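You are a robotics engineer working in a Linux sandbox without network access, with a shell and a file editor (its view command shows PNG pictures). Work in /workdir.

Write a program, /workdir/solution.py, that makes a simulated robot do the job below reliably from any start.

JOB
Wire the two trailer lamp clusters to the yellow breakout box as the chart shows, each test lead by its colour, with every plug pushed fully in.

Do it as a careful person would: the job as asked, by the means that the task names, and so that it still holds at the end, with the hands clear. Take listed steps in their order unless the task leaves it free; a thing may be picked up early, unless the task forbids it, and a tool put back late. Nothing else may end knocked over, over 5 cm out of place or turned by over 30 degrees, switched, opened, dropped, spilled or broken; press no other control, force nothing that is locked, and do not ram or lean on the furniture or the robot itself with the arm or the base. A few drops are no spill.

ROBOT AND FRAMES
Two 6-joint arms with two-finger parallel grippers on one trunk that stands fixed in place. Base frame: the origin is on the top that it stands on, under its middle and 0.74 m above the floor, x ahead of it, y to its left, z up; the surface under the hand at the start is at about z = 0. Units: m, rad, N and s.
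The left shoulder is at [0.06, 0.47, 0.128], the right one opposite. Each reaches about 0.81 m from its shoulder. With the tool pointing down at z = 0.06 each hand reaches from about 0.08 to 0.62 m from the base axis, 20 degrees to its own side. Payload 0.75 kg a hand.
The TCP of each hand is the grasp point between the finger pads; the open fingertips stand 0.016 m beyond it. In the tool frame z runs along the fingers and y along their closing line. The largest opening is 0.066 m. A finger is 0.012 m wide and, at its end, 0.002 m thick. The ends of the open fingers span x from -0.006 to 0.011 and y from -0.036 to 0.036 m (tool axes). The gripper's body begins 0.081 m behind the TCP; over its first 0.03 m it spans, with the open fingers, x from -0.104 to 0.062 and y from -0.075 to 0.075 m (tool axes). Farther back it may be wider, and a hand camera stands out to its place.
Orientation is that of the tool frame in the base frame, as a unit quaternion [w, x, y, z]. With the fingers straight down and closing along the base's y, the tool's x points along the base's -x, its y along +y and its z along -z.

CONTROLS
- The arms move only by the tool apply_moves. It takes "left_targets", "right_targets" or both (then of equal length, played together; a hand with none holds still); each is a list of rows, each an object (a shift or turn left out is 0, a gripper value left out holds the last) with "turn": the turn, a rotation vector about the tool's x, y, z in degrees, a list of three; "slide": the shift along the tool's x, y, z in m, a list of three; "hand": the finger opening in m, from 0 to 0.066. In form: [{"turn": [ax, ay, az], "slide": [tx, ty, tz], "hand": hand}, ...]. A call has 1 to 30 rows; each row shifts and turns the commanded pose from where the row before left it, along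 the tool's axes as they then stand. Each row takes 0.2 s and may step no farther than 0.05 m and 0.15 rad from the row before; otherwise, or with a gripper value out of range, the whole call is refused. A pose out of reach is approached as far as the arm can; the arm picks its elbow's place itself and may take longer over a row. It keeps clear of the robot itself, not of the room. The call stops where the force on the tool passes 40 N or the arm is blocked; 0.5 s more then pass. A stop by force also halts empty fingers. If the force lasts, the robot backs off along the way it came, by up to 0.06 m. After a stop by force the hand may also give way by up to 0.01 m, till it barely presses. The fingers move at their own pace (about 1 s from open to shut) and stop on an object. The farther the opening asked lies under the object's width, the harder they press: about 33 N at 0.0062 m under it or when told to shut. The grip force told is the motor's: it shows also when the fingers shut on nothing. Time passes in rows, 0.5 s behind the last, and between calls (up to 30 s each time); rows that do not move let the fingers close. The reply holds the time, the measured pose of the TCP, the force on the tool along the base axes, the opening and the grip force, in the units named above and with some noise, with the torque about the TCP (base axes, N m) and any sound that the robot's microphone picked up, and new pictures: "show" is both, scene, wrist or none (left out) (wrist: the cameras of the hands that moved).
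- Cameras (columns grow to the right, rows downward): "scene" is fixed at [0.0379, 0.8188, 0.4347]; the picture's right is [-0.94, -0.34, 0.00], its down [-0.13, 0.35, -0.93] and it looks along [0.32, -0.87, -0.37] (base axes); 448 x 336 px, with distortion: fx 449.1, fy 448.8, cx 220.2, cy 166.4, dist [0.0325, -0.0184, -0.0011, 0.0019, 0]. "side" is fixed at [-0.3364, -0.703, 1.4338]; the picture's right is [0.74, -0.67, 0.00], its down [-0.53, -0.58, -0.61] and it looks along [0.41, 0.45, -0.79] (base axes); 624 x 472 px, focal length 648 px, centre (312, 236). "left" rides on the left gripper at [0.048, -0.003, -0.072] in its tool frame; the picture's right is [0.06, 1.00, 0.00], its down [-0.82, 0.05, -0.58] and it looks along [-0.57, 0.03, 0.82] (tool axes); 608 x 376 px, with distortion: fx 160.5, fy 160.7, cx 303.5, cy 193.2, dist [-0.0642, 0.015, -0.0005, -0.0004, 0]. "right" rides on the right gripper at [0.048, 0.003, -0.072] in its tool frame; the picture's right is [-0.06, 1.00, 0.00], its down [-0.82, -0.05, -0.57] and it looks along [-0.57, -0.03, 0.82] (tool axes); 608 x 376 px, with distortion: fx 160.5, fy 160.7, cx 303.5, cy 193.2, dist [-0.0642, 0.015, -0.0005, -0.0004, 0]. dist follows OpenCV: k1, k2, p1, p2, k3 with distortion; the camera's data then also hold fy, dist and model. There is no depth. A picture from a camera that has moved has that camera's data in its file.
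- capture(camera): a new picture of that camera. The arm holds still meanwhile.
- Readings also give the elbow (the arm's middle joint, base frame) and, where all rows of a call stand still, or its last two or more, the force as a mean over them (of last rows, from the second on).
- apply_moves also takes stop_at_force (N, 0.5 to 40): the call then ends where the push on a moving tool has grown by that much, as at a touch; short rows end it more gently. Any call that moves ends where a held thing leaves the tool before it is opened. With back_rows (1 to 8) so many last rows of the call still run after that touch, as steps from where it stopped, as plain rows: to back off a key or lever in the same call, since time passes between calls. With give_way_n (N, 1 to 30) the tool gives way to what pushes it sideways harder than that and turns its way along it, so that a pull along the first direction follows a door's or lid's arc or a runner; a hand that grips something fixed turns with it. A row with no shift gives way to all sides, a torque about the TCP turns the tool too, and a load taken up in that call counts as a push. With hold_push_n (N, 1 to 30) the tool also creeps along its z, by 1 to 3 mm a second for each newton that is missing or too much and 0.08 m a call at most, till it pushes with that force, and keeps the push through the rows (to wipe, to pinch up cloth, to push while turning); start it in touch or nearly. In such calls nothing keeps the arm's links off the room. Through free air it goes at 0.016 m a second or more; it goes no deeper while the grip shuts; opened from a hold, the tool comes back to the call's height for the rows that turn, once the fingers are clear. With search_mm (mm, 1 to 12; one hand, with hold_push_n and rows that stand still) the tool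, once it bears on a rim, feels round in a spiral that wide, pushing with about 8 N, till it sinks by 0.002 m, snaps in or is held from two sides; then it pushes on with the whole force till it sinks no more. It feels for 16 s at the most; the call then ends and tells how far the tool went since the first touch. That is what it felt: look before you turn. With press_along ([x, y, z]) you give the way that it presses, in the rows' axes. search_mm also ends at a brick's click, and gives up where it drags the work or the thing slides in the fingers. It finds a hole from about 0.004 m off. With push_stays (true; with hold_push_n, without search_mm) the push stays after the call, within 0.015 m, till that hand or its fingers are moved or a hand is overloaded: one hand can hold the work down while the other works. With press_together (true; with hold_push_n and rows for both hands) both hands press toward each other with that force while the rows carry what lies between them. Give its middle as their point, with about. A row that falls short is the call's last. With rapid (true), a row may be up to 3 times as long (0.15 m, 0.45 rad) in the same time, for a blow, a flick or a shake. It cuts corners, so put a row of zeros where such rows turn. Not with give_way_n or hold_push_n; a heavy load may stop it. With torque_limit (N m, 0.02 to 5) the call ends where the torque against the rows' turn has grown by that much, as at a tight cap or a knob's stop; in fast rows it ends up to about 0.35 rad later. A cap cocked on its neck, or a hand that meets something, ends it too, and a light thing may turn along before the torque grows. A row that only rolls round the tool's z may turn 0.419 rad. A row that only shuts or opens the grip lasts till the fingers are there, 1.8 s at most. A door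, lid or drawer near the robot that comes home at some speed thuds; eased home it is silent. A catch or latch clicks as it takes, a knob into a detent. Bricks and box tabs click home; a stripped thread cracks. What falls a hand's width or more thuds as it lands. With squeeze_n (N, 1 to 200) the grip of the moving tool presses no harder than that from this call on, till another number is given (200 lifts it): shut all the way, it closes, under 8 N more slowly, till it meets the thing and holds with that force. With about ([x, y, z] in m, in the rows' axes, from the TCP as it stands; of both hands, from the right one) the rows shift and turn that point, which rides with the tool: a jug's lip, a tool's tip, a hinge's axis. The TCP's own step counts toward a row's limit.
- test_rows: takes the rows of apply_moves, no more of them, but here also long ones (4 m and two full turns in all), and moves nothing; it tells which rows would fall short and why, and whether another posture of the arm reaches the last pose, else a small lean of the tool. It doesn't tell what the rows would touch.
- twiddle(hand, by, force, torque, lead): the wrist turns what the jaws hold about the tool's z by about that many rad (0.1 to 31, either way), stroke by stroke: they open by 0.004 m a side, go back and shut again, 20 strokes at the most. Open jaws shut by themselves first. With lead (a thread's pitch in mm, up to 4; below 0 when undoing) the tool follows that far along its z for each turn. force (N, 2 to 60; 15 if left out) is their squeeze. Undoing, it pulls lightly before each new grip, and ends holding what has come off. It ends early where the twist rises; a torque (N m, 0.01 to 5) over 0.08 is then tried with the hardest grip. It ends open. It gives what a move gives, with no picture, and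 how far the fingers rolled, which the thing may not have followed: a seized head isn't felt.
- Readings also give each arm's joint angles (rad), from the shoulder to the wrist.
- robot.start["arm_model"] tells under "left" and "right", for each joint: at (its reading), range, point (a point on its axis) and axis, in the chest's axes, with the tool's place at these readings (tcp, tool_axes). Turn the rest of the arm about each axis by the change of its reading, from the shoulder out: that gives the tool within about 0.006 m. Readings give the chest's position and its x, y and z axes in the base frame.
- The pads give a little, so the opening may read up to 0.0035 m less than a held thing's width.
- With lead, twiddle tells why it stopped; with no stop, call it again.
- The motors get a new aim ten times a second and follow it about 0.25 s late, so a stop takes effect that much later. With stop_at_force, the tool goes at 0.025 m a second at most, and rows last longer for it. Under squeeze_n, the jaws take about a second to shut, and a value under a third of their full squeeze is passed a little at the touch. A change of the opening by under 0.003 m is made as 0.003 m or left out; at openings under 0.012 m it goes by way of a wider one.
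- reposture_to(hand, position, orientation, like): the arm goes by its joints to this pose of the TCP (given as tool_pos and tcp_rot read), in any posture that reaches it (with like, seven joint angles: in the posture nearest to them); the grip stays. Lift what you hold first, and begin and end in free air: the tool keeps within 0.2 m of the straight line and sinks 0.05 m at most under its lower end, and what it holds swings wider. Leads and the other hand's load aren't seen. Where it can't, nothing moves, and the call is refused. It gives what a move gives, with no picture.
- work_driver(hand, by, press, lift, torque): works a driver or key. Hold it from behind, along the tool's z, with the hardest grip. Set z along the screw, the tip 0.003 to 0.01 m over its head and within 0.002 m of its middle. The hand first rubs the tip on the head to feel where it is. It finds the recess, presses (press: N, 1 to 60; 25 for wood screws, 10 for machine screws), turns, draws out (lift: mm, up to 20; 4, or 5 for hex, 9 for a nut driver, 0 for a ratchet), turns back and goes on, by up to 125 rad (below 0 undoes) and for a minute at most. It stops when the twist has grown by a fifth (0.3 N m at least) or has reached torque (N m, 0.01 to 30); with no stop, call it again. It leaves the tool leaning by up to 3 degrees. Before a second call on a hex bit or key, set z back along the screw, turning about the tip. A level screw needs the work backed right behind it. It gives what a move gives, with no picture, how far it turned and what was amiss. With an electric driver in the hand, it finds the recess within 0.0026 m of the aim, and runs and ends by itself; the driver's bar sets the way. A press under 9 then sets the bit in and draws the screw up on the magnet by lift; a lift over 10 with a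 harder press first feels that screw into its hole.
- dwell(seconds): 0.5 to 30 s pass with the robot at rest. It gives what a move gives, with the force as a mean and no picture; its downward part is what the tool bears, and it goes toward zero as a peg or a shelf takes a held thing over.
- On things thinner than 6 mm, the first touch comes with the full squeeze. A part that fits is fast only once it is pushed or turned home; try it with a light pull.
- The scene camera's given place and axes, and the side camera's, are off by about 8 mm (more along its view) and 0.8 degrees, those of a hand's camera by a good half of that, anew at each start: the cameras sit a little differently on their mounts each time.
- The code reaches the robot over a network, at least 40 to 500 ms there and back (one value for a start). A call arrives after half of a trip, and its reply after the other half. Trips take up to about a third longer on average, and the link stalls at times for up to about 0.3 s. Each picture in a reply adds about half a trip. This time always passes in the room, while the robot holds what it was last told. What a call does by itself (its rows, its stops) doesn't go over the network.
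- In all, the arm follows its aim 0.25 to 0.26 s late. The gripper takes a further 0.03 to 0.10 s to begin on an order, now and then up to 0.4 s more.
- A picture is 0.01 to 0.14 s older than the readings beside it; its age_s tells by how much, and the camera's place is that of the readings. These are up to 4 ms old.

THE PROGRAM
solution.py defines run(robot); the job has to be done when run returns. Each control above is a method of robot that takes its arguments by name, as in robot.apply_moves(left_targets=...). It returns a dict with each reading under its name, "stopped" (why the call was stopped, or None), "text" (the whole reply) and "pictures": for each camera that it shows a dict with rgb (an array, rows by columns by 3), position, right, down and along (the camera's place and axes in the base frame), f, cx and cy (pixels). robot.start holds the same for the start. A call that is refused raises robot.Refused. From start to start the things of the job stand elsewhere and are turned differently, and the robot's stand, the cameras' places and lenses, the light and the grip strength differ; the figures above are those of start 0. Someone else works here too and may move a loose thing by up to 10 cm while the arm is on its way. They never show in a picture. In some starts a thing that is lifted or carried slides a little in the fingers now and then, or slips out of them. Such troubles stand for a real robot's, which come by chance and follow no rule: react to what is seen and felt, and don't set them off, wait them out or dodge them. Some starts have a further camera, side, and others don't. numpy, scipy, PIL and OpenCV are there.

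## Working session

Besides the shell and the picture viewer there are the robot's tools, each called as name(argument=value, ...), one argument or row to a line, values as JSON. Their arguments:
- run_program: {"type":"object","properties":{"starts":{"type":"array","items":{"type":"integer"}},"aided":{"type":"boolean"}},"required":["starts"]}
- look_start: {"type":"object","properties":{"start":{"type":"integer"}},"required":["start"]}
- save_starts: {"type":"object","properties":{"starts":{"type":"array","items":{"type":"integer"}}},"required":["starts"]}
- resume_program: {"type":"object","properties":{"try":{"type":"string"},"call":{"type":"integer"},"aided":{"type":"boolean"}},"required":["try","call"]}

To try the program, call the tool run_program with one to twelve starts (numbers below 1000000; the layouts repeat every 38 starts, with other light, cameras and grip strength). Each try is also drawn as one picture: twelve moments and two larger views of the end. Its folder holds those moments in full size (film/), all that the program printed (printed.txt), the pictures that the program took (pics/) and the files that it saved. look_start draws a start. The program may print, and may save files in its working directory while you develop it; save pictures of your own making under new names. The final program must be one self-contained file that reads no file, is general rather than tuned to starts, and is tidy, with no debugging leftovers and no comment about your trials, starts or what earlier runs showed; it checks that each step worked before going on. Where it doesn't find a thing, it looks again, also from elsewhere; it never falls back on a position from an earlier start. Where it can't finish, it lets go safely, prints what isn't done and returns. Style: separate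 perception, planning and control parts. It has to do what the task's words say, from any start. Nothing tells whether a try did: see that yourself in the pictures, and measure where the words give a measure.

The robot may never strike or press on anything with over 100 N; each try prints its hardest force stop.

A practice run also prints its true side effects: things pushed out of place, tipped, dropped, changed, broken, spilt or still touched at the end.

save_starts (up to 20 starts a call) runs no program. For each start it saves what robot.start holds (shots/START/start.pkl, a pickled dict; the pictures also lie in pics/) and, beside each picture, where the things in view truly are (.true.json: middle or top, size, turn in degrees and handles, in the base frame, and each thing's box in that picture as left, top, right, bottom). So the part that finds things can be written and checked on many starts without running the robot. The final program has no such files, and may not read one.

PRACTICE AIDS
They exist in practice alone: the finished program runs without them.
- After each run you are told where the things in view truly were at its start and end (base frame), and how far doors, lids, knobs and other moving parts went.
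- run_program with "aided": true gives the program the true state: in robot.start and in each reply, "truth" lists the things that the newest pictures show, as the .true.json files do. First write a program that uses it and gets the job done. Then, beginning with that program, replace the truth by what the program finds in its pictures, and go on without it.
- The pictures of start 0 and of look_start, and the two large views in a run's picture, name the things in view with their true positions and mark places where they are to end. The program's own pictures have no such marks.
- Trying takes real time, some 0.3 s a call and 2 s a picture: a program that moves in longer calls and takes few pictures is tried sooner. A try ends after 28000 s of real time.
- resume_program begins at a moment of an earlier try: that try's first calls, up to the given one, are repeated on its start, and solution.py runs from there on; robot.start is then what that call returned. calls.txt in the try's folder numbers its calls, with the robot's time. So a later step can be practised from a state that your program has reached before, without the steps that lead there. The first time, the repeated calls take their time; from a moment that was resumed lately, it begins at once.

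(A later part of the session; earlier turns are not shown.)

```bash
cd /workdir/dev; wc -l src/*.py; cat src/1_base.py src/5_arm.py
```

```text
  102 src/1_base.py
  135 src/2_camera.py
  239 src/3_units.py
  255 src/4_plugs.py
  109 src/5_arm.py
  370 src/6_plan.py
  198 src/7_control.py
  484 src/8_job.py
 1892 total
"""Wire two trailer lamp clusters to the yellow breakout box with six coloured test leads.

Parts: the job and its things, perception, planning, control, and the work itself.
Lengths are in metres unless multiplied by MM; poses are 4 x 4 matrices.
"""
from contextlib import suppress
from dataclasses import dataclass, replace
from itertools import combinations, permutations, product

import cv2
import numpy as np
from scipy.optimize import least_squares
from scipy.spatial.transform import Rotation

MM = 1e-3
DEG = np.pi / 180

# ======================================================================================
# The job and its things
# ======================================================================================

# The wiring chart: each lead joins a socket of the box to a socket of a lamp cluster.
CHART = {
    "yellow": (("box", "L"), ("left", "TURN")),
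    "blue": (("box", "54G"), ("left", "FOG")),
    "black": (("box", "58L"), ("left", "TAIL")),
    "brown": (("box", "58R"), ("right", "TAIL")),
    "red": (("box", "54"), ("right", "STOP")),
    "green": (("box", "R"), ("right", "TURN")),
}
COLOUR_OF = {socket: colour for colour, sockets in CHART.items() for socket in sockets}

# A plug's frame lies in the middle of its body, with x toward the pin and z up.
HALF_BODY = 13 * MM
HALF_WIDTH = 6.5 * MM
PIN = 14 * MM
PIN_TIP = np.array([HALF_BODY + PIN, 0, 0])

# A unit's frame lies on the bench under the middle of its face, with x into the face and z up.
SOCKET_HEIGHT = 36 * MM

# Outline of one finger as the hand's camera sees it (tool frame, y from the pad outward).
FINGER = np.array([[-27.6, 7.7, -60], [0.2, 0, 16], [9.9, 0, 16], [9.9, 2.1, 16], [21.1, 26.2, -40]]) * MM
FINGER_HEEL = FINGER[2]
WIDE_OPEN = 66 * MM


def turn(vector):
    return cv2.Rodrigues(np.asarray(vector, float))[0]


def pose(rotation=np.eye(3), place=(0, 0, 0)):
    result = np.eye(4)
    result[:3, :3], result[:3, 3] = rotation, place
    return result


def flat(x, y, yaw=0.0, z=0.0):
    """The pose of a level thing."""
    return pose(turn([0, 0, yaw]), [x, y, z])


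def inverse(frame):
    return pose(frame[:3, :3].T, -frame[:3, :3].T @ frame[:3, 3])


def apply(frame, points):
    return np.asarray(points) @ frame[:3, :3].T + frame[:3, 3]


def moved(frame, shift, spin=(0, 0, 0)):
    """A pose shifted along the base axes and turned about its own origin."""
    return pose(turn(spin) @ frame[:3, :3], frame[:3, 3] + shift)


def difference(frame, other):
    """The shift and the turn, along the base axes, that take the other pose to this one."""
    return np.r_[frame[:3, 3] - other[:3, 3], Rotation.from_matrix(frame[:3, :3] @ other[:3, :3].T).as_rotvec()]


def heading(frame):
    return np.arctan2(frame[1, 0], frame[0, 0])


def wrap(angle):
    return (angle + np.pi) % (2 * np.pi) - np.pi


def tilted(tilt, yaw=0.0):
    """The tool's orientation with the fingers leaning forward from straight down."""
    return turn([0, 0, yaw]) @ turn([0, -tilt, 0]) @ np.diag([-1.0, 1.0, -1.0])


def corners(low, high):
    return np.stack(np.meshgrid(*zip(low, high)), -1).reshape(-1, 3)


def patch(xs, ys, z):
    """A level grid of points, given in mm; rows run along y and columns along x."""
    return np.stack(np.meshgrid(xs, ys, [z]), -1)[:, :, 0] * MM


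# ======================================================================================
# Planning: the arms' geometry
# ======================================================================================

# How far the readings may be off: six joint offsets, the tool's place and turn, height, and two joints' sag.
ERROR_SPREAD = np.r_[[0.03] * 6, [0.004] * 3, [0.015] * 3, 0.003, 0.01, 0.01]
MOVING_JOINTS = [0, 1, 3, 4, 5, 6]
WRIST_BEND = 4
JOINT_STIFFNESS = np.array([75, 250, 300, 75, 150, 50.0])
JOINT_FRICTION = np.array([2.5, 13, 8, 4, 4, 3.5]) / 1000
LEAST_SLACK = 15 * MM


class ArmModel:
    """An arm's kinematics, and the errors by which its readings differ from the truth."""

    def __init__(self, start, name):
        model, chest = start["arm_model"][name], np.array(start["chest position"])
        self.rest, self.ranges = np.array(model["at"])[MOVING_JOINTS], np.array(model["range"])[MOVING_JOINTS]
        self.points, self.axes = np.array(model["point"])[MOVING_JOINTS] + chest, np.array(model["axis"])[MOVING_JOINTS]
        self.axes = self.axes / np.linalg.norm(self.axes, axis=1)[:, None]
        self.tool = pose(Rotation.from_matrix(np.transpose(model["tool_axes"])).as_matrix(), model["tcp"] + chest)
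        self.shoulder, elbow, wrist = self.points[[1, 2, 4]]
        self.wrist = apply(inverse(self.tool), wrist)
        self.span = np.linalg.norm(elbow - self.shoulder) + np.linalg.norm(wrist - elbow)
        self.errors = np.zeros(len(ERROR_SPREAD))

    def forward(self, joints):
        """The tool's pose and the Jacobian at these joint angles."""
        chain, axes, points = np.eye(4), [], []
        for axis, point, angle in zip(self.axes, self.points, joints - self.rest):
            axes.append(chain[:3, :3] @ axis)
            points.append(apply(chain, point))
            rotation = turn(axis * angle)
            chain = chain @ pose(rotation, point - rotation @ point)
        tool = chain @ self.tool
        return tool, np.vstack([np.cross(axes, tool[:3, 3] - points).T, np.transpose(axes)])

    def solve(self, goal, joints=None):
        """Joint angles that put the tool at a pose, or None."""
        joints = self.rest if joints is None else joints
        for _ in range(40):
            tool, jacobian = self.forward(joints)
            gap = difference(goal, tool)
            if abs(gap).max() < 1e-4:
                return joints
            step = np.linalg.lstsq(jacobian, gap, rcond=None)[0]
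            joints = joints + step * min(1, 0.3 / abs(step).max())
        return None

    def slack(self, reading):
        """By how much the arm could reach farther than this reading; negative if it cannot get there."""
        slack = self.span - np.linalg.norm(apply(reading, self.wrist) - self.shoulder)
        if slack < 0:
            return slack
        joints = self.solve(reading)
        if joints is None or np.any(joints < self.ranges[:, 0] + 0.1) or np.any(joints > self.ranges[:, 1] - 0.1):
            return -0.1
        return slack

    def reaches(self, goal, slack=LEAST_SLACK):
        """Whether the tool can truly take this pose with so much slack, and with the wrist bent enough to steer it."""
        if self.slack(goal) < 0 or abs(self.solve(goal)[WRIST_BEND]) < 0.25:
            return False
        return self.slack(self.reading_for(goal, self.rest)) > slack

    def within_reach(self, reading):
        """The reading, drawn toward the shoulder if it is too far out."""
        inward = (self.shoulder - reading[:3, 3]) * [1, 1, 0]
        for distance in np.arange(0, 0.15, 0.005):
            drawn = moved(reading, inward * distance / np.linalg.norm(inward))
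            if self.slack(drawn) > 0.8 * LEAST_SLACK:
                return drawn
        return reading

    def sensitivity(self, joints, reading):
        """How each of the errors shifts and turns the tool."""
        jacobian = self.forward(joints)[1]
        result = np.zeros((6, len(ERROR_SPREAD)))
        result[:, :6], result[:3, 6:9], result[3:, 9:12], result[2, 12] = jacobian, reading[:3, :3], reading[:3, :3], 1
        for column, joint in ((13, 1), (14, 2)):
            lever = (jacobian[:3, joint] + np.cross(jacobian[3:, joint], -0.12 * reading[:3, 2]))[2]
            result[:, column] = jacobian[:, joint] * lever / 0.4
        return result

    def corrected(self, reading, sensitivity):
        """The tool's true pose at a reading."""
        error = sensitivity @ self.errors
        return moved(reading, error[:3], error[3:])

    def reading_for(self, goal, joints):
        """The reading at which the tool truly has this pose."""
        reading = goal
        for _ in range(2):
            solved = self.solve(reading, joints)
            joints = joints if solved is None else solved
            error = self.sensitivity(joints, reading) @ self.errors
            reading = moved(goal, -error[:3], -error[3:])
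        return reading

    def give(self, joints, force, lever):
        """The angles by which the joints' aims must lead them so that the tool exerts a force at a lever."""
        return self.forward(joints)[1].T @ np.r_[force, np.cross(lever, force)] / JOINT_STIFFNESS

    def drag(self, joints, shift, spin=(0, 0, 0)):
        """The angles by which the joints' aims must lead them to overcome their friction in such a motion of the tool."""
        return JOINT_FRICTION * np.tanh(np.linalg.solve(self.forward(joints)[1], np.r_[shift, spin]) / 0.004)
```

```bash
cd /workdir/dev; cat src/7_control.py
```

```text
# ======================================================================================
# Control
# ======================================================================================

ROW_SHIFT, ROW_TURN = 0.04, 0.13

# What the microphone picks up when a plug goes home, and when one is pulled out.
SEATED_SOUND, PULLED_SOUND = "snap", "pop"


class Mishap(Exception):
    """A step did not work out."""


class Snag(Mishap):
    """A cord holds the arm back."""


def between(first, last):
    """Poses at a row's distance from each other, on the straight way from one pose to another."""
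    gap = difference(last, first)
    count = int(max(np.linalg.norm(gap[:3]) / ROW_SHIFT, np.linalg.norm(gap[3:]) / ROW_TURN)) + 1
    return [moved(first, gap[:3] * share, gap[3:] * share) for share in np.arange(1, count + 1) / count]


class Arm:
    """An arm's latest state. Readings and commands are in the motors' terms; tool is the true pose."""

    def __init__(self, start, name):
        self.name, self.side = name, 1 if name == "left" else -1
        picture = start["pictures"][name]
        self.model, self.lens = ArmModel(start, name), Lens(picture)
        self.update(start)
        axes = Rotation.from_matrix(np.transpose([picture["right"], picture["down"], picture["along"]]))
        self.mount = inverse(self.reading) @ pose(axes.as_matrix(), picture["position"])
        self.command, self.adrift, self.view = self.reading, True, None

    def update(self, reply):
        rotation = Rotation.from_quat(np.roll(reply[self.name + "_tcp_rot"], -1))
        self.reading = pose(rotation.as_matrix(), reply[self.name + "_tool_pos"])
        self.joints = np.array(reply[self.name + "_joint angles"])[MOVING_JOINTS]
        self.opening, self.force = reply[self.name + "_gripper_width"], reply[self.name + "_force"]

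    @property
    def tool(self):
        return self.model.corrected(self.reading, self.model.sensitivity(self.joints, self.reading))

    @property
    def held_back(self):
        """Whether the tool trails its command, or is pulled at, by more than friction and weight account for."""
        lag, friction = difference(self.command, self.reading), 20 + 18 * np.exp(-max(self.model.slack(self.reading), 0) / 0.075)
        sag = max(34 * MM, 0.073 * np.linalg.norm((self.reading[:3, 3] - self.model.shoulder)[:2]))
        trails = np.linalg.norm(lag[:2]) > (19 + 25 * max(self.reading[2, 3] - 0.15, 0)) * MM or lag[2] > sag
        return trails or np.linalg.norm(lag[3:]) > 6 * DEG or np.linalg.norm(self.force) > friction

    def way_through(self, goals):
        """Commands, a row apart and all within reach, that take the tool through these true poses."""
        way = [self.command]
        for goal in goals:
            last = self.model.within_reach(self.model.reading_for(goal, self.joints))
            way += [self.model.within_reach(command) for command in between(way[-1], last)]
        return way[1:]

    def rows_through(self, commands):
        """Rows that take the command in straight lines through these poses."""
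        rows = []
        for goal in commands:
            for command in between(self.command, goal):
                shift, spin = difference(command, self.command).reshape(2, 3) @ self.command[:3, :3]
                rows.append({"slide": shift.tolist(), "turn": (spin / DEG).tolist()})
                self.command = command
        return rows


class Rig:
    """Moves the arms and keeps their state."""

    def __init__(self, robot):
        self.robot = robot
        self.arms = [Arm(robot.start, name) for name in ("left", "right")]
        self.heard = set()

    def call(self, control, moving, **arguments):
        """Makes a call and takes in its reply. If it ends early, the moving arms' commands are no longer known exactly."""
        try:
            reply = control(**arguments)
        except self.robot.Refused as refusal:
            trouble = f"a move was refused: {refusal}"
        else:
            trouble = reply["stopped"] or "out of reach" in reply["text"] and "a pose was out of reach"
            self.heard |= {sound for sound in (SEATED_SOUND, PULLED_SOUND) if sound in str(reply.get("heard"))}
            for arm in self.arms:
                arm.update(reply)
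                if arm.name in reply.get("pictures", {}):
                    arm.view = View(arm, reply["pictures"][arm.name]["rgb"])
        if trouble:
            for arm in moving:
                arm.command, arm.adrift = arm.reading, True
            raise Mishap(trouble)

    def anchor(self, arm, goal):
        """Goes to a pose by the joints, which ties the command to a known pose."""
        arm.command = arm.model.within_reach(arm.model.reading_for(goal, arm.joints))
        orientation = np.roll(Rotation.from_matrix(arm.command[:3, :3]).as_quat(), 1)
        self.call(self.robot.reposture_to, [arm], hand=arm.name, position=arm.command[:3, 3].tolist(),
                  orientation=orientation.tolist(), like=list(self.robot.start[arm.name + "_joint angles"]))
        arm.adrift = False

    def drive(self, commands, opening=None, look=False):
        """Takes each arm's command through its poses; opening is given to all of them at the start."""
        rows = {arm: arm.rows_through(way) or [{}] for arm, way in commands.items()}
        length = max(len(each) for each in rows.values())
        if look and length > 1:
            length += 1
        for each in rows.values():
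            each.extend({} for _ in range(length - len(each)))
            if opening is not None:
                each[0]["hand"] = float(opening)
        for first in range(0, length, 30):
            targets = {arm.name + "_targets": each[first:first + 30] for arm, each in rows.items()}
            self.call(self.robot.apply_moves, rows, show="wrist" if look and first + 30 >= length else "none", **targets)

    def move(self, goals, **options):
        """Takes each arm's tool through true poses, to within the joints' friction."""
        self.drive({arm: arm.way_through(poses) for arm, poses in goals.items()}, **options)

    def carry(self, arm, goals, look=False):
        """Moves like that in short stages, and ends where a cord holds the arm back."""
        way, stage = arm.way_through(goals), []
        for command in way:
            stage.append(command)
            if command is way[-1] or np.linalg.norm((command - arm.command)[:3, 3]) > 0.025:
                self.drive({arm: stage}, look=look and command is way[-1])
                stage = []
                if arm.held_back:
                    note("snag", difference(arm.command, arm.reading) / MM, arm.force, arm.reading[:3, 3])
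                    raise Snag("a cord is caught")

    def glide(self, arm, goal):
        """Moves so gently that a dangling lead hardly swings."""
        shift, spin = difference(arm.way_through([goal])[-1], arm.command).reshape(2, 3)
        shares = (1 - np.cos(np.linspace(0, np.pi, 20)[1:])) / 2
        self.drive({arm: [moved(arm.command, share * shift, share * spin) for share in shares]})

    def steer(self, arm, point, places, rotation=None, look=False):
        """Takes a point of the tool through places, making up at each for what it missed the one before by.

        The joints' friction stays the same only while they keep moving one way, so the tool must already
        have come along this line. The first step also makes up for what it misses a rotation by."""
        for place in places:
            tool = arm.tool
            goal = tool[:3, :3] if rotation is None else rotation
            gap, rotation = difference(pose(goal, place - goal @ point), tool), None
            self.drive({arm: [moved(arm.command, gap[:3], gap[3:])]}, look=look and place is places[-1])

    def rest(self, seconds):
        self.call(self.robot.dwell, [], seconds=seconds)

    def set_opening(self, arm, opening):
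        self.drive({arm: []}, opening=opening)


class Push:
    """Presses a point of the tool along a direction with a chosen force, by leading the soft joints that far.

    The tool must have come along that direction."""

    def __init__(self, rig, arm, point, direction):
        self.rig, self.arm, self.point, self.direction = rig, arm, point, direction
        self.rotation, self.start, self.roll = arm.tool[:3, :3], apply(arm.tool, point), 0.0
        lead = np.linalg.solve(arm.model.forward(arm.joints)[1], difference(arm.command, arm.reading))
        self.sag = lead - arm.model.drag(arm.joints, 0.02 * direction)

    @property
    def advance(self):
        return (apply(self.arm.tool, self.point) - self.start) @ self.direction

    def joints_at(self, roll):
        """The joint angles that put the point where it has got to, at a roll, and the point's lever there."""
        rotation = turn(-roll * self.direction) @ self.rotation
        goal = pose(rotation, self.start + self.advance * self.direction - rotation @ self.point)
        joints = self.arm.model.solve(self.arm.model.reading_for(goal, self.arm.joints), self.arm.joints)
        if joints is None:
            raise Mishap("the socket is out of reach")
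        return joints, rotation @ self.point

    def press(self, force, roll):
        """Presses from where the point has got to, while the tool rolls about the line of the push to a new angle."""
        model, commands, spin = self.arm.model, [], (self.roll - roll) * self.direction
        for angle in np.linspace(self.roll, roll, int(np.ceil(abs(roll - self.roll) / (0.85 * ROW_TURN))) + 1):
            joints, lever = self.joints_at(angle)
            shift = np.cross(lever, spin) if roll != self.roll else 0.02 * np.sign(force) * self.direction
            lead = self.sag + model.drag(joints, shift, spin) + model.give(joints, force * self.direction, lever)
            commands.append(model.forward(joints + lead)[0])
        self.roll = roll
        self.rig.drive({self.arm: commands})
```

```bash
cd /workdir/dev; cat src/8_job.py
```

```text
# ======================================================================================
# The work: looking
# ======================================================================================

CLEAR_HEIGHT = 0.095

# Views of the bench: distance before the box, lean of the fingers (degrees), distance of each hand from the middle, height.
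BENCH_VIEWS = ((0.125, 30, 0.125, 0.2), (0.17, 8, 0.17, 0.2), (0.24, 0, 0.22, 0.2), (0.14, 15, 0.27, 0.19),
               (0.13, 15, 0.11, 0.16), (0.29, -5, 0.13, 0.2))

# Low views of the units that show the arms' errors as they are in a grip: distance before the box, to the left, lean, yaw.
SLANT_VIEWS = ((0.16, -0.07, 45, -80), (0.115, 0, 30, -55), (0.17, 0, 40, 0), (0.115, 0, 10, 55), (0.16, 0.07, 45, 80))


def note(*words):
    pass


def raised(arm):
    """The tool's pose drawn back along its fingers till it clears the plugs and cords."""
    tool = arm.tool
    return backed(tool, max(0.0, CLEAR_HEIGHT - tool[2, 3]) / max(0.5, -tool[2, 2]))


def parked(arm):
    return pose(tilted(5 * DEG), [0.24, 0.02 + 0.41 * arm.side, 0.26])


def facing(unit, left, back=0.085, roll=0.0):
    """The tool's pose for a close look at a unit's face, at a distance to the left of its middle."""
    return unit.frame @ pose(turn([-roll, 0, 0]) @ tilted(45 * DEG), [-back, left, 0.115])


class Lookout:
    """Takes the hands' cameras where they have to look, and keeps the scene up to date."""

    def __init__(self, rig, scene):
        self.rig, self.scene, self.arms = rig, scene, rig.arms

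    def look_from(self, goals):
        self.rig.move({arm: [raised(arm), goal] for arm, goal in zip(self.arms, goals)}, opening=WIDE_OPEN, look=True)
        return [arm.view for arm in self.arms]

    def recover(self):
        """Ties the command of each arm that was stopped to a known pose again."""
        for arm in self.arms:
            if arm.adrift:
                self.rig.move({arm: [raised(arm)]})
                self.rig.anchor(arm, moved(arm.tool, [0, 0, 0.04]))

    def calibrate_cameras(self):
        """Finds where the cameras sit on the hands, from how they see the fingers."""
        for arm in self.arms:
            self.rig.anchor(arm, pose(tilted(0), [0.24, 0.24 * arm.side, 0.22]))
        fits = {arm: [] for arm in self.arms}
        for x, y in ((0.22, 0.225), (0.2, 0.17), (0.25, 0.2)):
            shots = {arm: [] for arm in self.arms}
            for opening in (WIDE_OPEN, NARROW_OPEN):
                self.rig.move({arm: [pose(tilted(-25 * DEG), [x, 0.025 + y * arm.side, 0.12])] for arm in self.arms}, opening=opening)
                self.rig.drive({arm: [] for arm in self.arms}, look=True)
                for arm in self.arms:
                    shots[arm].append((arm.opening, arm.view.rgb))
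            for arm in self.arms:
                fits[arm].append(fit_mount(arm.lens, arm.mount, shots[arm]))
                note("mount", arm.name, fits[arm][-1][1])
            best = {arm: max(fits[arm], key=lambda fit: fit[1]) for arm in self.arms}
            if all(agreement > 0.8 for _, agreement in best.values()):
                break
        for arm in self.arms:
            arm.mount = best[arm][0]

    def first_sightings(self, x, y):
        """Looks for the units anywhere ahead. Returns the views and what they show."""
        units, sightings = self.scene.units, []
        views = self.look_from([pose(tilted(45 * DEG), [x, y + 0.13 * arm.side, 0.15]) for arm in self.arms])
        for view in views:
            for unit in (units["box"], units[view.arm.name]):
                _, in_camera = search_face(view, unit, rolls=(-6, -3, 0, 3, 6), rise=40)
                seen = sight_marks(view, unit, in_camera, 8, least=0.6)
                note("search", view.arm.name, unit.name, len(seen), (view.camera @ in_camera)[:3, 3])
                if len(seen) >= 4:
                    unit.frame = flat(*(view.camera @ in_camera)[:2, 3])
                    sightings += seen
        if {s.unit.name for s in sightings} != set(units) or len({id(s.view) for s in sightings}) < 2:
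            raise Mishap("a unit is not in view")
        return views, sightings

    def close_views(self):
        """Close views of all sockets."""
        left, box, right = (self.scene.units[name] for name in ("left", "box", "right"))
        return self.look_from([facing(left, 0), facing(box, -0.08)]) + self.look_from([facing(box, 0.05), facing(right, 0)])

    def slant_views(self):
        """Views of the units from as many of the slant poses as the arms can take."""
        x, y = self.scene.units["box"].frame[:2, 3]
        views = []
        for back, left, tilt, yaw in SLANT_VIEWS:
            goals = [pose(tilted(tilt * DEG, yaw * DEG), [x - back, y + left + 0.15 * arm.side, 0.1]) for arm in self.arms]
            try:
                views += self.look_from([goal if arm.model.reaches(goal) else parked(arm) for arm, goal in zip(self.arms, goals)])
            except Mishap as mishap:
                note("MISHAP", mishap)
                self.recover()
        return views

    def survey_from(self, x, y):
        """Finds the units, and from them the errors of the arms' readings. Returns whether all sightings fit together."""
        for arm in self.arms:
            arm.model.errors = 0 * arm.model.errors
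        views, first = self.first_sightings(x, y)
        calibrate(first)
        for more, reach in ((self.close_views, 12), (self.slant_views, 12), (list, 4)):
            views += more()
            sightings = [s for view, unit in product(views, self.scene.units.values())
                         for s in sight_marks(view, unit, inverse(view.camera) @ unit.frame, reach)]
            calibrate(sightings or first)
        misfits = np.array([np.linalg.norm(s.view.project(apply(s.unit.frame, s.point)) - s.pixel) for s in sightings])
        note("calibrated", len(sightings), np.sum(misfits < 1), [(*u.frame[:2, 3], heading(u.frame) / DEG) for u in self.scene.units.values()])
        return np.sum(misfits < 1) > max(50, 0.85 * len(misfits))

    def survey(self):
        for x, y in ((0.29, 0.035), (0.26, 0.09), (0.26, -0.02), (0.31, 0.05), (0.24, 0.035)):
            with suppress(Mishap):
                self.recover()
                if self.survey_from(x, y):
                    return
        raise Mishap("the box and the lamp clusters were not found")

    def follow_units(self, views):
        """Checks that the units still stand where they did, and looks for those that don't."""
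        scene = self.scene
        for unit in scene.units.values():
            counts = [track_unit(view, unit, unit.frame, 10, [0.004, 0.004, 0.002, 0.03], scene.seated)[1] for view in views]
            if sum(counts) >= 2:
                continue
            middle = scene.units["box"].frame[:3, 3]
            for back in (0.2, 0.16):
                goals = [pose(tilted(45 * DEG), [middle[0] - back, middle[1] + 0.13 * arm.side, 0.16]) for arm in self.arms]
                found = (find_moved_unit(view, unit, scene.seated) for view in self.look_from(goals))
                frame = next((frame for frame in found if frame is not None), None)
                note("refind", unit.name, counts, None if frame is None else (frame - unit.frame)[:2, 3] / MM)
                if frame is not None:
                    unit.frame = flat(*frame[:2, 3], heading(frame))
                    break

    def find_plugs(self):
        """Looks at the bench from more and more places, till all loose plugs are seen well."""
        scene = self.scene
        scene.benches, found = [], []
        for index, (back, tilt, spread, height) in enumerate(BENCH_VIEWS):
            x, y = scene.units["box"].frame[:2, 3]
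            views = self.look_from([pose(tilted(tilt * DEG), [x - back, y + spread * arm.side, height]) for arm in self.arms])
            if index == 0:
                self.follow_units(views)
            for view in views:
                bench = BenchView(view, scene.obstacles(3 * MM))
                scene.benches.append(bench)
                found += [plug for colour in CHART if scene.open_sockets(colour) for plug in bench.plugs(colour)]
            scene.take_in(found)
            if index > 0 and sum(plug.score > 0.62 for plug in scene.plugs) + len(scene.seated) == len(COLOUR_OF):
                break
        note("plugs", index + 1, [(p.colour[:3], *np.round(p.place * 100), round(heading(p.frame) / DEG), p.score) for p in scene.plugs])

    def check_sockets(self):
        """Reopens each socket whose ring is in plain view, for no plug is in it."""
        scene = self.scene
        self.follow_units(self.close_views())
        for view, unit in product(self.close_views(), scene.units.values()):
            frame, agreed = track_unit(view, unit, unit.frame, 10, [0.006, 0.006, 0.002, 0.05], scene.seated)
            marks = [s.mark for s in sight_marks(view, unit, inverse(view.camera) @ frame, 3, least=0.69)] if agreed >= 2 else []
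            note("EMPTY" if any(kind == "ring" and (unit.name, label) in scene.seated for kind, label in marks) else "full", unit.name, agreed)
            scene.seated -= {(unit.name, label) for kind, label in marks if kind == "ring"}


# ======================================================================================
# The work: handling a plug
# ======================================================================================

# The openings between which the fingers stop on a plug's body alone, on its strain relief or cord, and across its edges.
BODY_WIDTHS, CORD_WIDTHS, EDGE_WIDTHS = (10 * MM, 13.3 * MM), (1.2 * MM, 7 * MM), (15.4 * MM, 17.5 * MM)

# How far ahead and above a plug may have slipped in the fingers, and how far askew it may meet its socket.
MOST_SLIP = np.array([7.5 * MM, 6 * MM, 7.5 * DEG])

# Seconds in which a dangling lead's swing dies down.
SWING_TIME = 12

# Where the pin is aimed, left of and above the socket's middle, at each try.
AIMS = np.array([(0, -0.3), (0, -1.8), (-1.8, -0.3), (1.8, -0.3), (0, 1.6)]) * MM

# Turning the pin breaks its friction, so that it creeps in under less force than would slide a unit along the bench.
FIRST_FORCE, SAFE_FORCE, MOST_FORCE = 5, 9, 17
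MOST_STROKES = 90


class Handling:
    """Carries out one step."""

    def __init__(self, rig, planner, step):
        self.rig, self.planner, self.scene, self.step = rig, planner, planner.scene, replace(step)
        self.arm, self.colour, self.holding = step.arm, step.plug.colour, False

    def perform(self):
        """A plug that could only be taken by its cord, or did not get to its goal, is laid down again."""
        snagged = False
        try:
            self.step.grip = self.planner.clear_grip(self.step, self.hover())
            self.pick()
            if self.step.lift_clear:
                self.lift_clear()
            if self.step.spot is not None:
                self.lay(self.step.spot, self.rig.carry)
            elif not self.step.grip.back:
                self.seat()
        except Snag:
            snagged = True
            raise
        finally:
            self.finish(snagged)

    def finish(self, snagged):
        """Leaves the hand empty and clear."""
        try:
            if self.holding and self.arm.opening > CORD_WIDTHS[0]:
                self.put_down(snagged)
        finally:
            if self.arm.opening < NARROW_OPEN - 4 * MM:
                self.rig.set_opening(self.arm, NARROW_OPEN)
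            self.rig.carry(self.arm, [raised(self.arm)])

    def put_down(self, snagged):
        """Lays the plug on a free spot near the hand or, if a cord doesn't let it get there, where it came from."""
        step = self.step
        found = None if snagged else self.planner.free_spot(step, self.arm.tool[1, 3])
        note("aside", found and (found[0], found[1][:2, 3]))
        if found:
            with suppress(Mishap):
                self.lay(found[1], self.rig.carry)
        if self.holding:
            origin = step.plug.frame @ flat(-0.01, 0, step.grip.twist - step.grip.shut.twist)
            self.lay(origin, lambda arm, goals: self.rig.move({arm: goals}), run_up=0.02)

    def hover(self):
        """Goes to just over the plug and finds it anew from there. Returns what is seen of the bench."""
        arm, step = self.arm, self.step
        goals = {other: [parked(other)] for other in self.rig.arms if other is not arm}
        for _ in range(4):
            above = backed(step.grip.on(step.plug.frame), HOVER)
            self.rig.move({**goals, arm: [backed(above, 0.03), above]}, look=True)
            bench = BenchView(arm.view, self.scene.obstacles(3 * MM))
            seen = bench.find_again(step.plug)
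            note("hover", seen and (seen.score, (seen.place - step.plug.place) / MM, wrap(heading(seen.frame) - heading(step.plug.frame)) / DEG))
            if seen is None or not self.planner.can_grip(arm, seen.frame, step.grip, 0.8 * LEAST_SLACK):
                break
            gap, step.plug, goals = difference(seen.frame, step.plug.frame), seen, {}
            if np.linalg.norm(gap[:3]) < 12 * MM and abs(gap[5]) < 12 * DEG:
                return bench
        raise Mishap(f"the {self.colour} plug was not where it could be gripped")

    def pick(self):
        """Comes down with the fingers together, so that no other cord gets between them, and opens them just over the bench."""
        arm, rig, plug, grip = self.arm, self.rig, self.step.plug, self.step.grip
        tool = moved(grip.on(plug.frame), [0, 0, 0 if grip.back else len(self.scene.failed_grips(plug)) % 2 * 2 * MM])
        heel, upward = apply(tool, FINGER_HEEL), tool[:3, 2] / tool[2, 2]
        rig.move({arm: [backed(tool, HOVER - 5 * MM)]}, opening=2 * MM)
        rig.move({arm: [backed(tool, 0.043)]})
        rig.steer(arm, FINGER_HEEL, [heel + rise * MM * upward for rise in (22, 14)])
        rig.set_opening(arm, grip.opening)
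        rig.steer(arm, FINGER_HEEL, [heel + rise * MM * upward for rise in (6, 0)])
        short = apply(arm.tool, FINGER_HEEL) - heel
        note("down", grip.back / MM, short / MM)
        rig.drive({arm: [moved(arm.command, [0, 0, max(short[2], 0) + MM])]})
        rig.set_opening(arm, 0.0)
        note("grip", arm.opening / MM)
        if CORD_WIDTHS[0] < arm.opening < CORD_WIDTHS[1]:
            self.step.grip = replace(grip, back=grip.back or 20 * MM)
        elif not BODY_WIDTHS[0] < arm.opening < BODY_WIDTHS[1]:
            self.holding = EDGE_WIDTHS[0] < arm.opening < EDGE_WIDTHS[1]
            raise Mishap(f"the grip on the {self.colour} plug is not clean")
        self.holding = True

    def lift_clear(self):
        """Draws the lead straight up, out from under the cords that lie on it, and lands its other plug pin first.

        Carried off sideways, it would hook those cords."""
        arm, rig = self.arm, self.rig
        way, last = way_aloft(arm, self.scene.front), over_landing(arm, self.step.mate)
        rig.carry(arm, way if way[-1][2, 3] > HANGING else way + [last])
        note("aloft", arm.tool[:3, 3], difference(arm.command, arm.reading) / MM, arm.force)
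        rig.glide(arm, last)
        rig.rest(SWING_TIME)
        rig.glide(arm, moved(last, [0, 0, HANGING - ALOFT]))
        note("touch", arm.tool[:3, 3])
        rig.glide(arm, moved(last, [PAID_OUT - HANGING, 0, PAID_OUT - ALOFT]))
        note("landed", arm.tool[:3, 3])
        self.scene.topmost = self.colour

    def arc_to(self, goal):
        """Poses that lift the plug and take it to a goal, high enough that its cord sweeps no other lead along."""
        start = raised(self.arm)
        gap = difference(goal, start)
        top = moved(start, gap[:3] / 2, gap[3:] / 2)
        top[2, 3] = np.clip(0.07 + 0.45 * np.linalg.norm(gap[:2]), top[2, 3], 0.17)
        return [start, top, goal]

    def lay(self, spot, move, run_up=0.08):
        """Lays the plug down going forward, so that its cord trails straight behind it; backward if it hangs by its cord."""
        arm, grip = self.arm, self.step.grip
        tool = moved(grip.shut.on(spot), [0, 0, 2 * MM])
        slope = np.array([0, 0, 0.06]) - (-0.015 if grip.back > 20 * MM else run_up) * spot[:3, 0]
        move(arm, self.arc_to(moved(tool, slope)) + [moved(tool, 0.4 * slope)])
        self.rig.steer(arm, np.zeros(3), [tool[:3, 3] + share * slope for share in (0.15, 0)])
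        self.rig.set_opening(arm, NARROW_OPEN)
        self.holding = False

    def check_hold(self, unit, left):
        """Looks at the plug against the bench before its socket. Returns the pose in the tool's frame by which to aim it."""
        arm, held = self.arm, inverse(self.step.grip.shut.on(np.eye(4)))
        for aside in (0, 0.03):
            self.rig.carry(arm, self.arc_to(unit.frame @ pose(tilted(5 * DEG), [-0.14, left + aside * arm.side, 0.1])), look=True)
            slip = measure_hold(arm.view, self.colour, held)
            note("hold", arm.opening / MM, None if slip is None else slip / [MM, MM, DEG])
            if slip is None or arm.opening < BODY_WIDTHS[0]:
                continue
            askew = self.planner.pitch_left(self.step, slip[2])
            if np.all(np.abs([*slip[:2], askew]) < MOST_SLIP):
                return slipped(held, *slip) @ pose(turn([0, askew, 0]), PIN_TIP) @ pose(place=-PIN_TIP)
        raise Mishap(f"the {self.colour} plug is not held well")

    def sight_unit(self, unit, left):
        """The pose of the socket's unit as this arm sees it from close by."""
        arm = self.arm
        for aside, back in ((0, 0.085), (0.025, 0.1), (-0.025, 0.1)):
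            self.rig.carry(arm, [facing(unit, left + aside * arm.side, back, self.step.rolls[0])], look=True)
            frame, agreed = track_unit(arm.view, unit, unit.frame, 10, [0.006, 0.006, 0.002, 0.03], self.scene.seated)
            note("locate", agreed, (frame - unit.frame)[:3, 3] / MM, (heading(frame) - heading(unit.frame)) / DEG)
            if agreed >= (2 if aside else 3):
                unit.frame = flat(*frame[:2, 3], heading(frame))
                return frame
        raise Mishap(f"the {unit.name} unit was not where it had been")

    def aim(self, unit, frame, held, offset):
        """Steers the pin's tip to the socket's mouth, with a last look past the plug on the way. Returns where the mouth is."""
        arm, rig, tip = self.arm, self.rig, apply(held, PIN_TIP)
        socket, way = unit.sockets[self.step.socket[1]], frame[:3, 0]
        touching = rolled(frame @ pose(place=socket - PIN_TIP), self.step.rolls[0]) @ inverse(held)
        rig.carry(arm, [moved(touching, [0, 0, 8 * MM] - back * way) for back in (0.062, 0.042)])
        rig.steer(arm, tip, [apply(frame, socket) - back * MM * way for back in (31, 23)], touching[:3, :3], look=True)
        half = np.array([HALF_BODY, HALF_WIDTH, HALF_WIDTH]) + 0.5 * MM
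        arm.view.hide(arm.view.clear, arm.tool @ held, -half, half)
        found, agreed = track_unit(arm.view, unit, frame, 5, [0.001, 0.003, 0.003, 0.002], self.scene.seated)
        note("near", agreed, (found - frame)[:3, 3] / MM, (apply(arm.tool, tip) - apply(frame, socket)) / MM)
        mouth = apply(found, socket + [0, *offset])
        rig.steer(arm, tip, [mouth - back * MM * way for back in (15, 9)])
        for back in (5, 4, 3.3, 2.6):
            rig.steer(arm, tip, [mouth - back * MM * way])
            error = apply(arm.tool, tip) - mouth
            if np.linalg.norm(np.cross(error, way)) < 0.7 * MM:
                break
        note("aim", back, error / MM, difference(arm.tool, touching)[3:] / DEG)
        rig.steer(arm, tip, [mouth + MM * way])
        return mouth

    def wriggle_in(self, push, start):
        """Rolls the plug to and fro, with just the force that keeps it creeping in, till it snaps home or gets nowhere."""
        stroke = self.step.rolls[1] - self.step.rolls[0]
        force, depths = FIRST_FORCE, []
        push.press(3, 0.0)
        push.press(force, 0.0)
        self.trace = [f"{start / MM:.1f}"]  # note
        for index in range(MOST_STROKES):
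            depths.append(start + push.advance)
            self.trace.append(f"{force:.0f}:{depths[-1] / MM:.1f}" if index % 2 == 0 else "")  # note
            if SEATED_SOUND in self.rig.heard:
                return
            if index >= 2 and index % 2 == 0:
                missed = index >= 4 and depths[-1] < min(1 + index / 2, 5) * MM
                if missed or depths[-1] > PIN + 15 * MM or index >= 12 and depths[-1] - depths[-13] < 0.6 * MM:
                    return
                gain = depths[-1] - depths[-3]
                force += 1 if gain < 0.8 * MM else -1 if gain > 2 * MM else 0
                force = np.clip(force, FIRST_FORCE, MOST_FORCE if depths[-1] < PIN + 3 * MM else SAFE_FORCE)
            push.press(force, (index + 1) % 2 * stroke)

    def wriggle_out(self, push, start):
        stroke = self.step.rolls[1] - self.step.rolls[0]
        for index in range(MOST_STROKES // 2):
            if start + push.advance < 3 * MM:
                break
            push.press(-min(FIRST_FORCE + index / 2, MOST_FORCE), stroke - push.roll)

    def push_home(self, tip, direction, mouth):
        """Pushes the plug in till it snaps home. If it doesn't, draws it out again and returns False."""
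        push = Push(self.rig, self.arm, tip, direction)
        start = (push.start - mouth) @ direction
        self.rig.heard.discard(SEATED_SOUND)
        with suppress(Mishap):
            self.wriggle_in(push, start)
        note("push", " ".join(w for w in getattr(self, "trace", []) if w), f"{(start + push.advance) / MM:.1f}", "SNAP" if "snap" in self.rig.heard else "MISS")
        if SEATED_SOUND not in self.rig.heard:
            self.wriggle_out(push, start)
            return False
        self.holding = False
        self.scene.seated.add(self.step.socket)
        push.press(0, push.roll)
        return True

    def seat(self):
        unit = self.scene.units[self.step.socket[0]]
        left = unit.sockets[self.step.socket[1]][1]
        for offset in AIMS:
            held = self.check_hold(unit, left)
            frame = self.sight_unit(unit, left)
            if self.push_home(apply(held, PIN_TIP), frame[:3, 0], self.aim(unit, frame, held, offset)):
                return
            self.rig.carry(self.arm, [moved(self.arm.tool, [0, 0, 5 * MM] - 0.035 * frame[:3, 0])])
        raise Mishap(f"the {self.colour} plug did not go into its socket")


# ======================================================================================
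# The work: the whole job
# ======================================================================================

MOST_STEPS = 100


class Job:
    def __init__(self, robot):
        self.rig = Rig(robot)
        self.arms = self.rig.arms
        self.scene = Scene([arm.model.shoulder for arm in self.arms])
        self.planner, self.lookout = Planner(self.scene, self.arms), Lookout(self.rig, self.scene)

    @property
    def done(self):
        return len(self.scene.seated) == len(COLOUR_OF)

    def next_plug(self):
        """Moves one plug. Returns False if there is none that can be moved."""
        self.lookout.find_plugs()
        step = self.planner.next_step()
        if step is None:
            return False
        note("STEP", step.plug.colour, step.arm.name, step.socket, step.plug.place, heading(step.plug.frame) / DEG, (step.grip.tilt / DEG, step.grip.twist / DEG, step.grip.back), step.rolls / DEG if step.spot is None else ("to", step.spot[:2, 3]), step.cost, self.scene.clutter(step.plug), step.lift_clear and step.mate[:2, 3])
        try:
            Handling(self.rig, self.planner, step).perform()
        except Mishap:
            self.scene.failures.append(step)
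            raise
        self.scene.failures = [failure for failure in self.scene.failures if failure.plug.colour != step.plug.colour]
        return True

    def wire(self):
        idle = 0
        for _ in range(MOST_STEPS):
            try:
                self.lookout.recover()
                if self.done or PULLED_SOUND in self.rig.heard:
                    self.lookout.check_sockets()
                    self.rig.heard.clear()
                if self.done or idle == 2:
                    return
                idle = 0 if self.next_plug() else idle + 1
            except Mishap as mishap:
                note("MISHAP", mishap)
                print(f"Trying anew: {mishap}.")

    def work(self):
        try:
            self.lookout.calibrate_cameras()
            self.lookout.survey()
            self.wire()
            self.rig.move({arm: [raised(arm), parked(arm)] for arm in self.arms}, opening=WIDE_OPEN)
        except Mishap as mishap:
            print(f"Stopped: {mishap}.")
        for socket, colour in COLOUR_OF.items():
            if socket not in self.scene.seated:
                print(f"Not done: no {colour} plug is seated in {socket[1]} of the {socket[0]} unit.")


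def run(robot):
    Job(robot).work()
```

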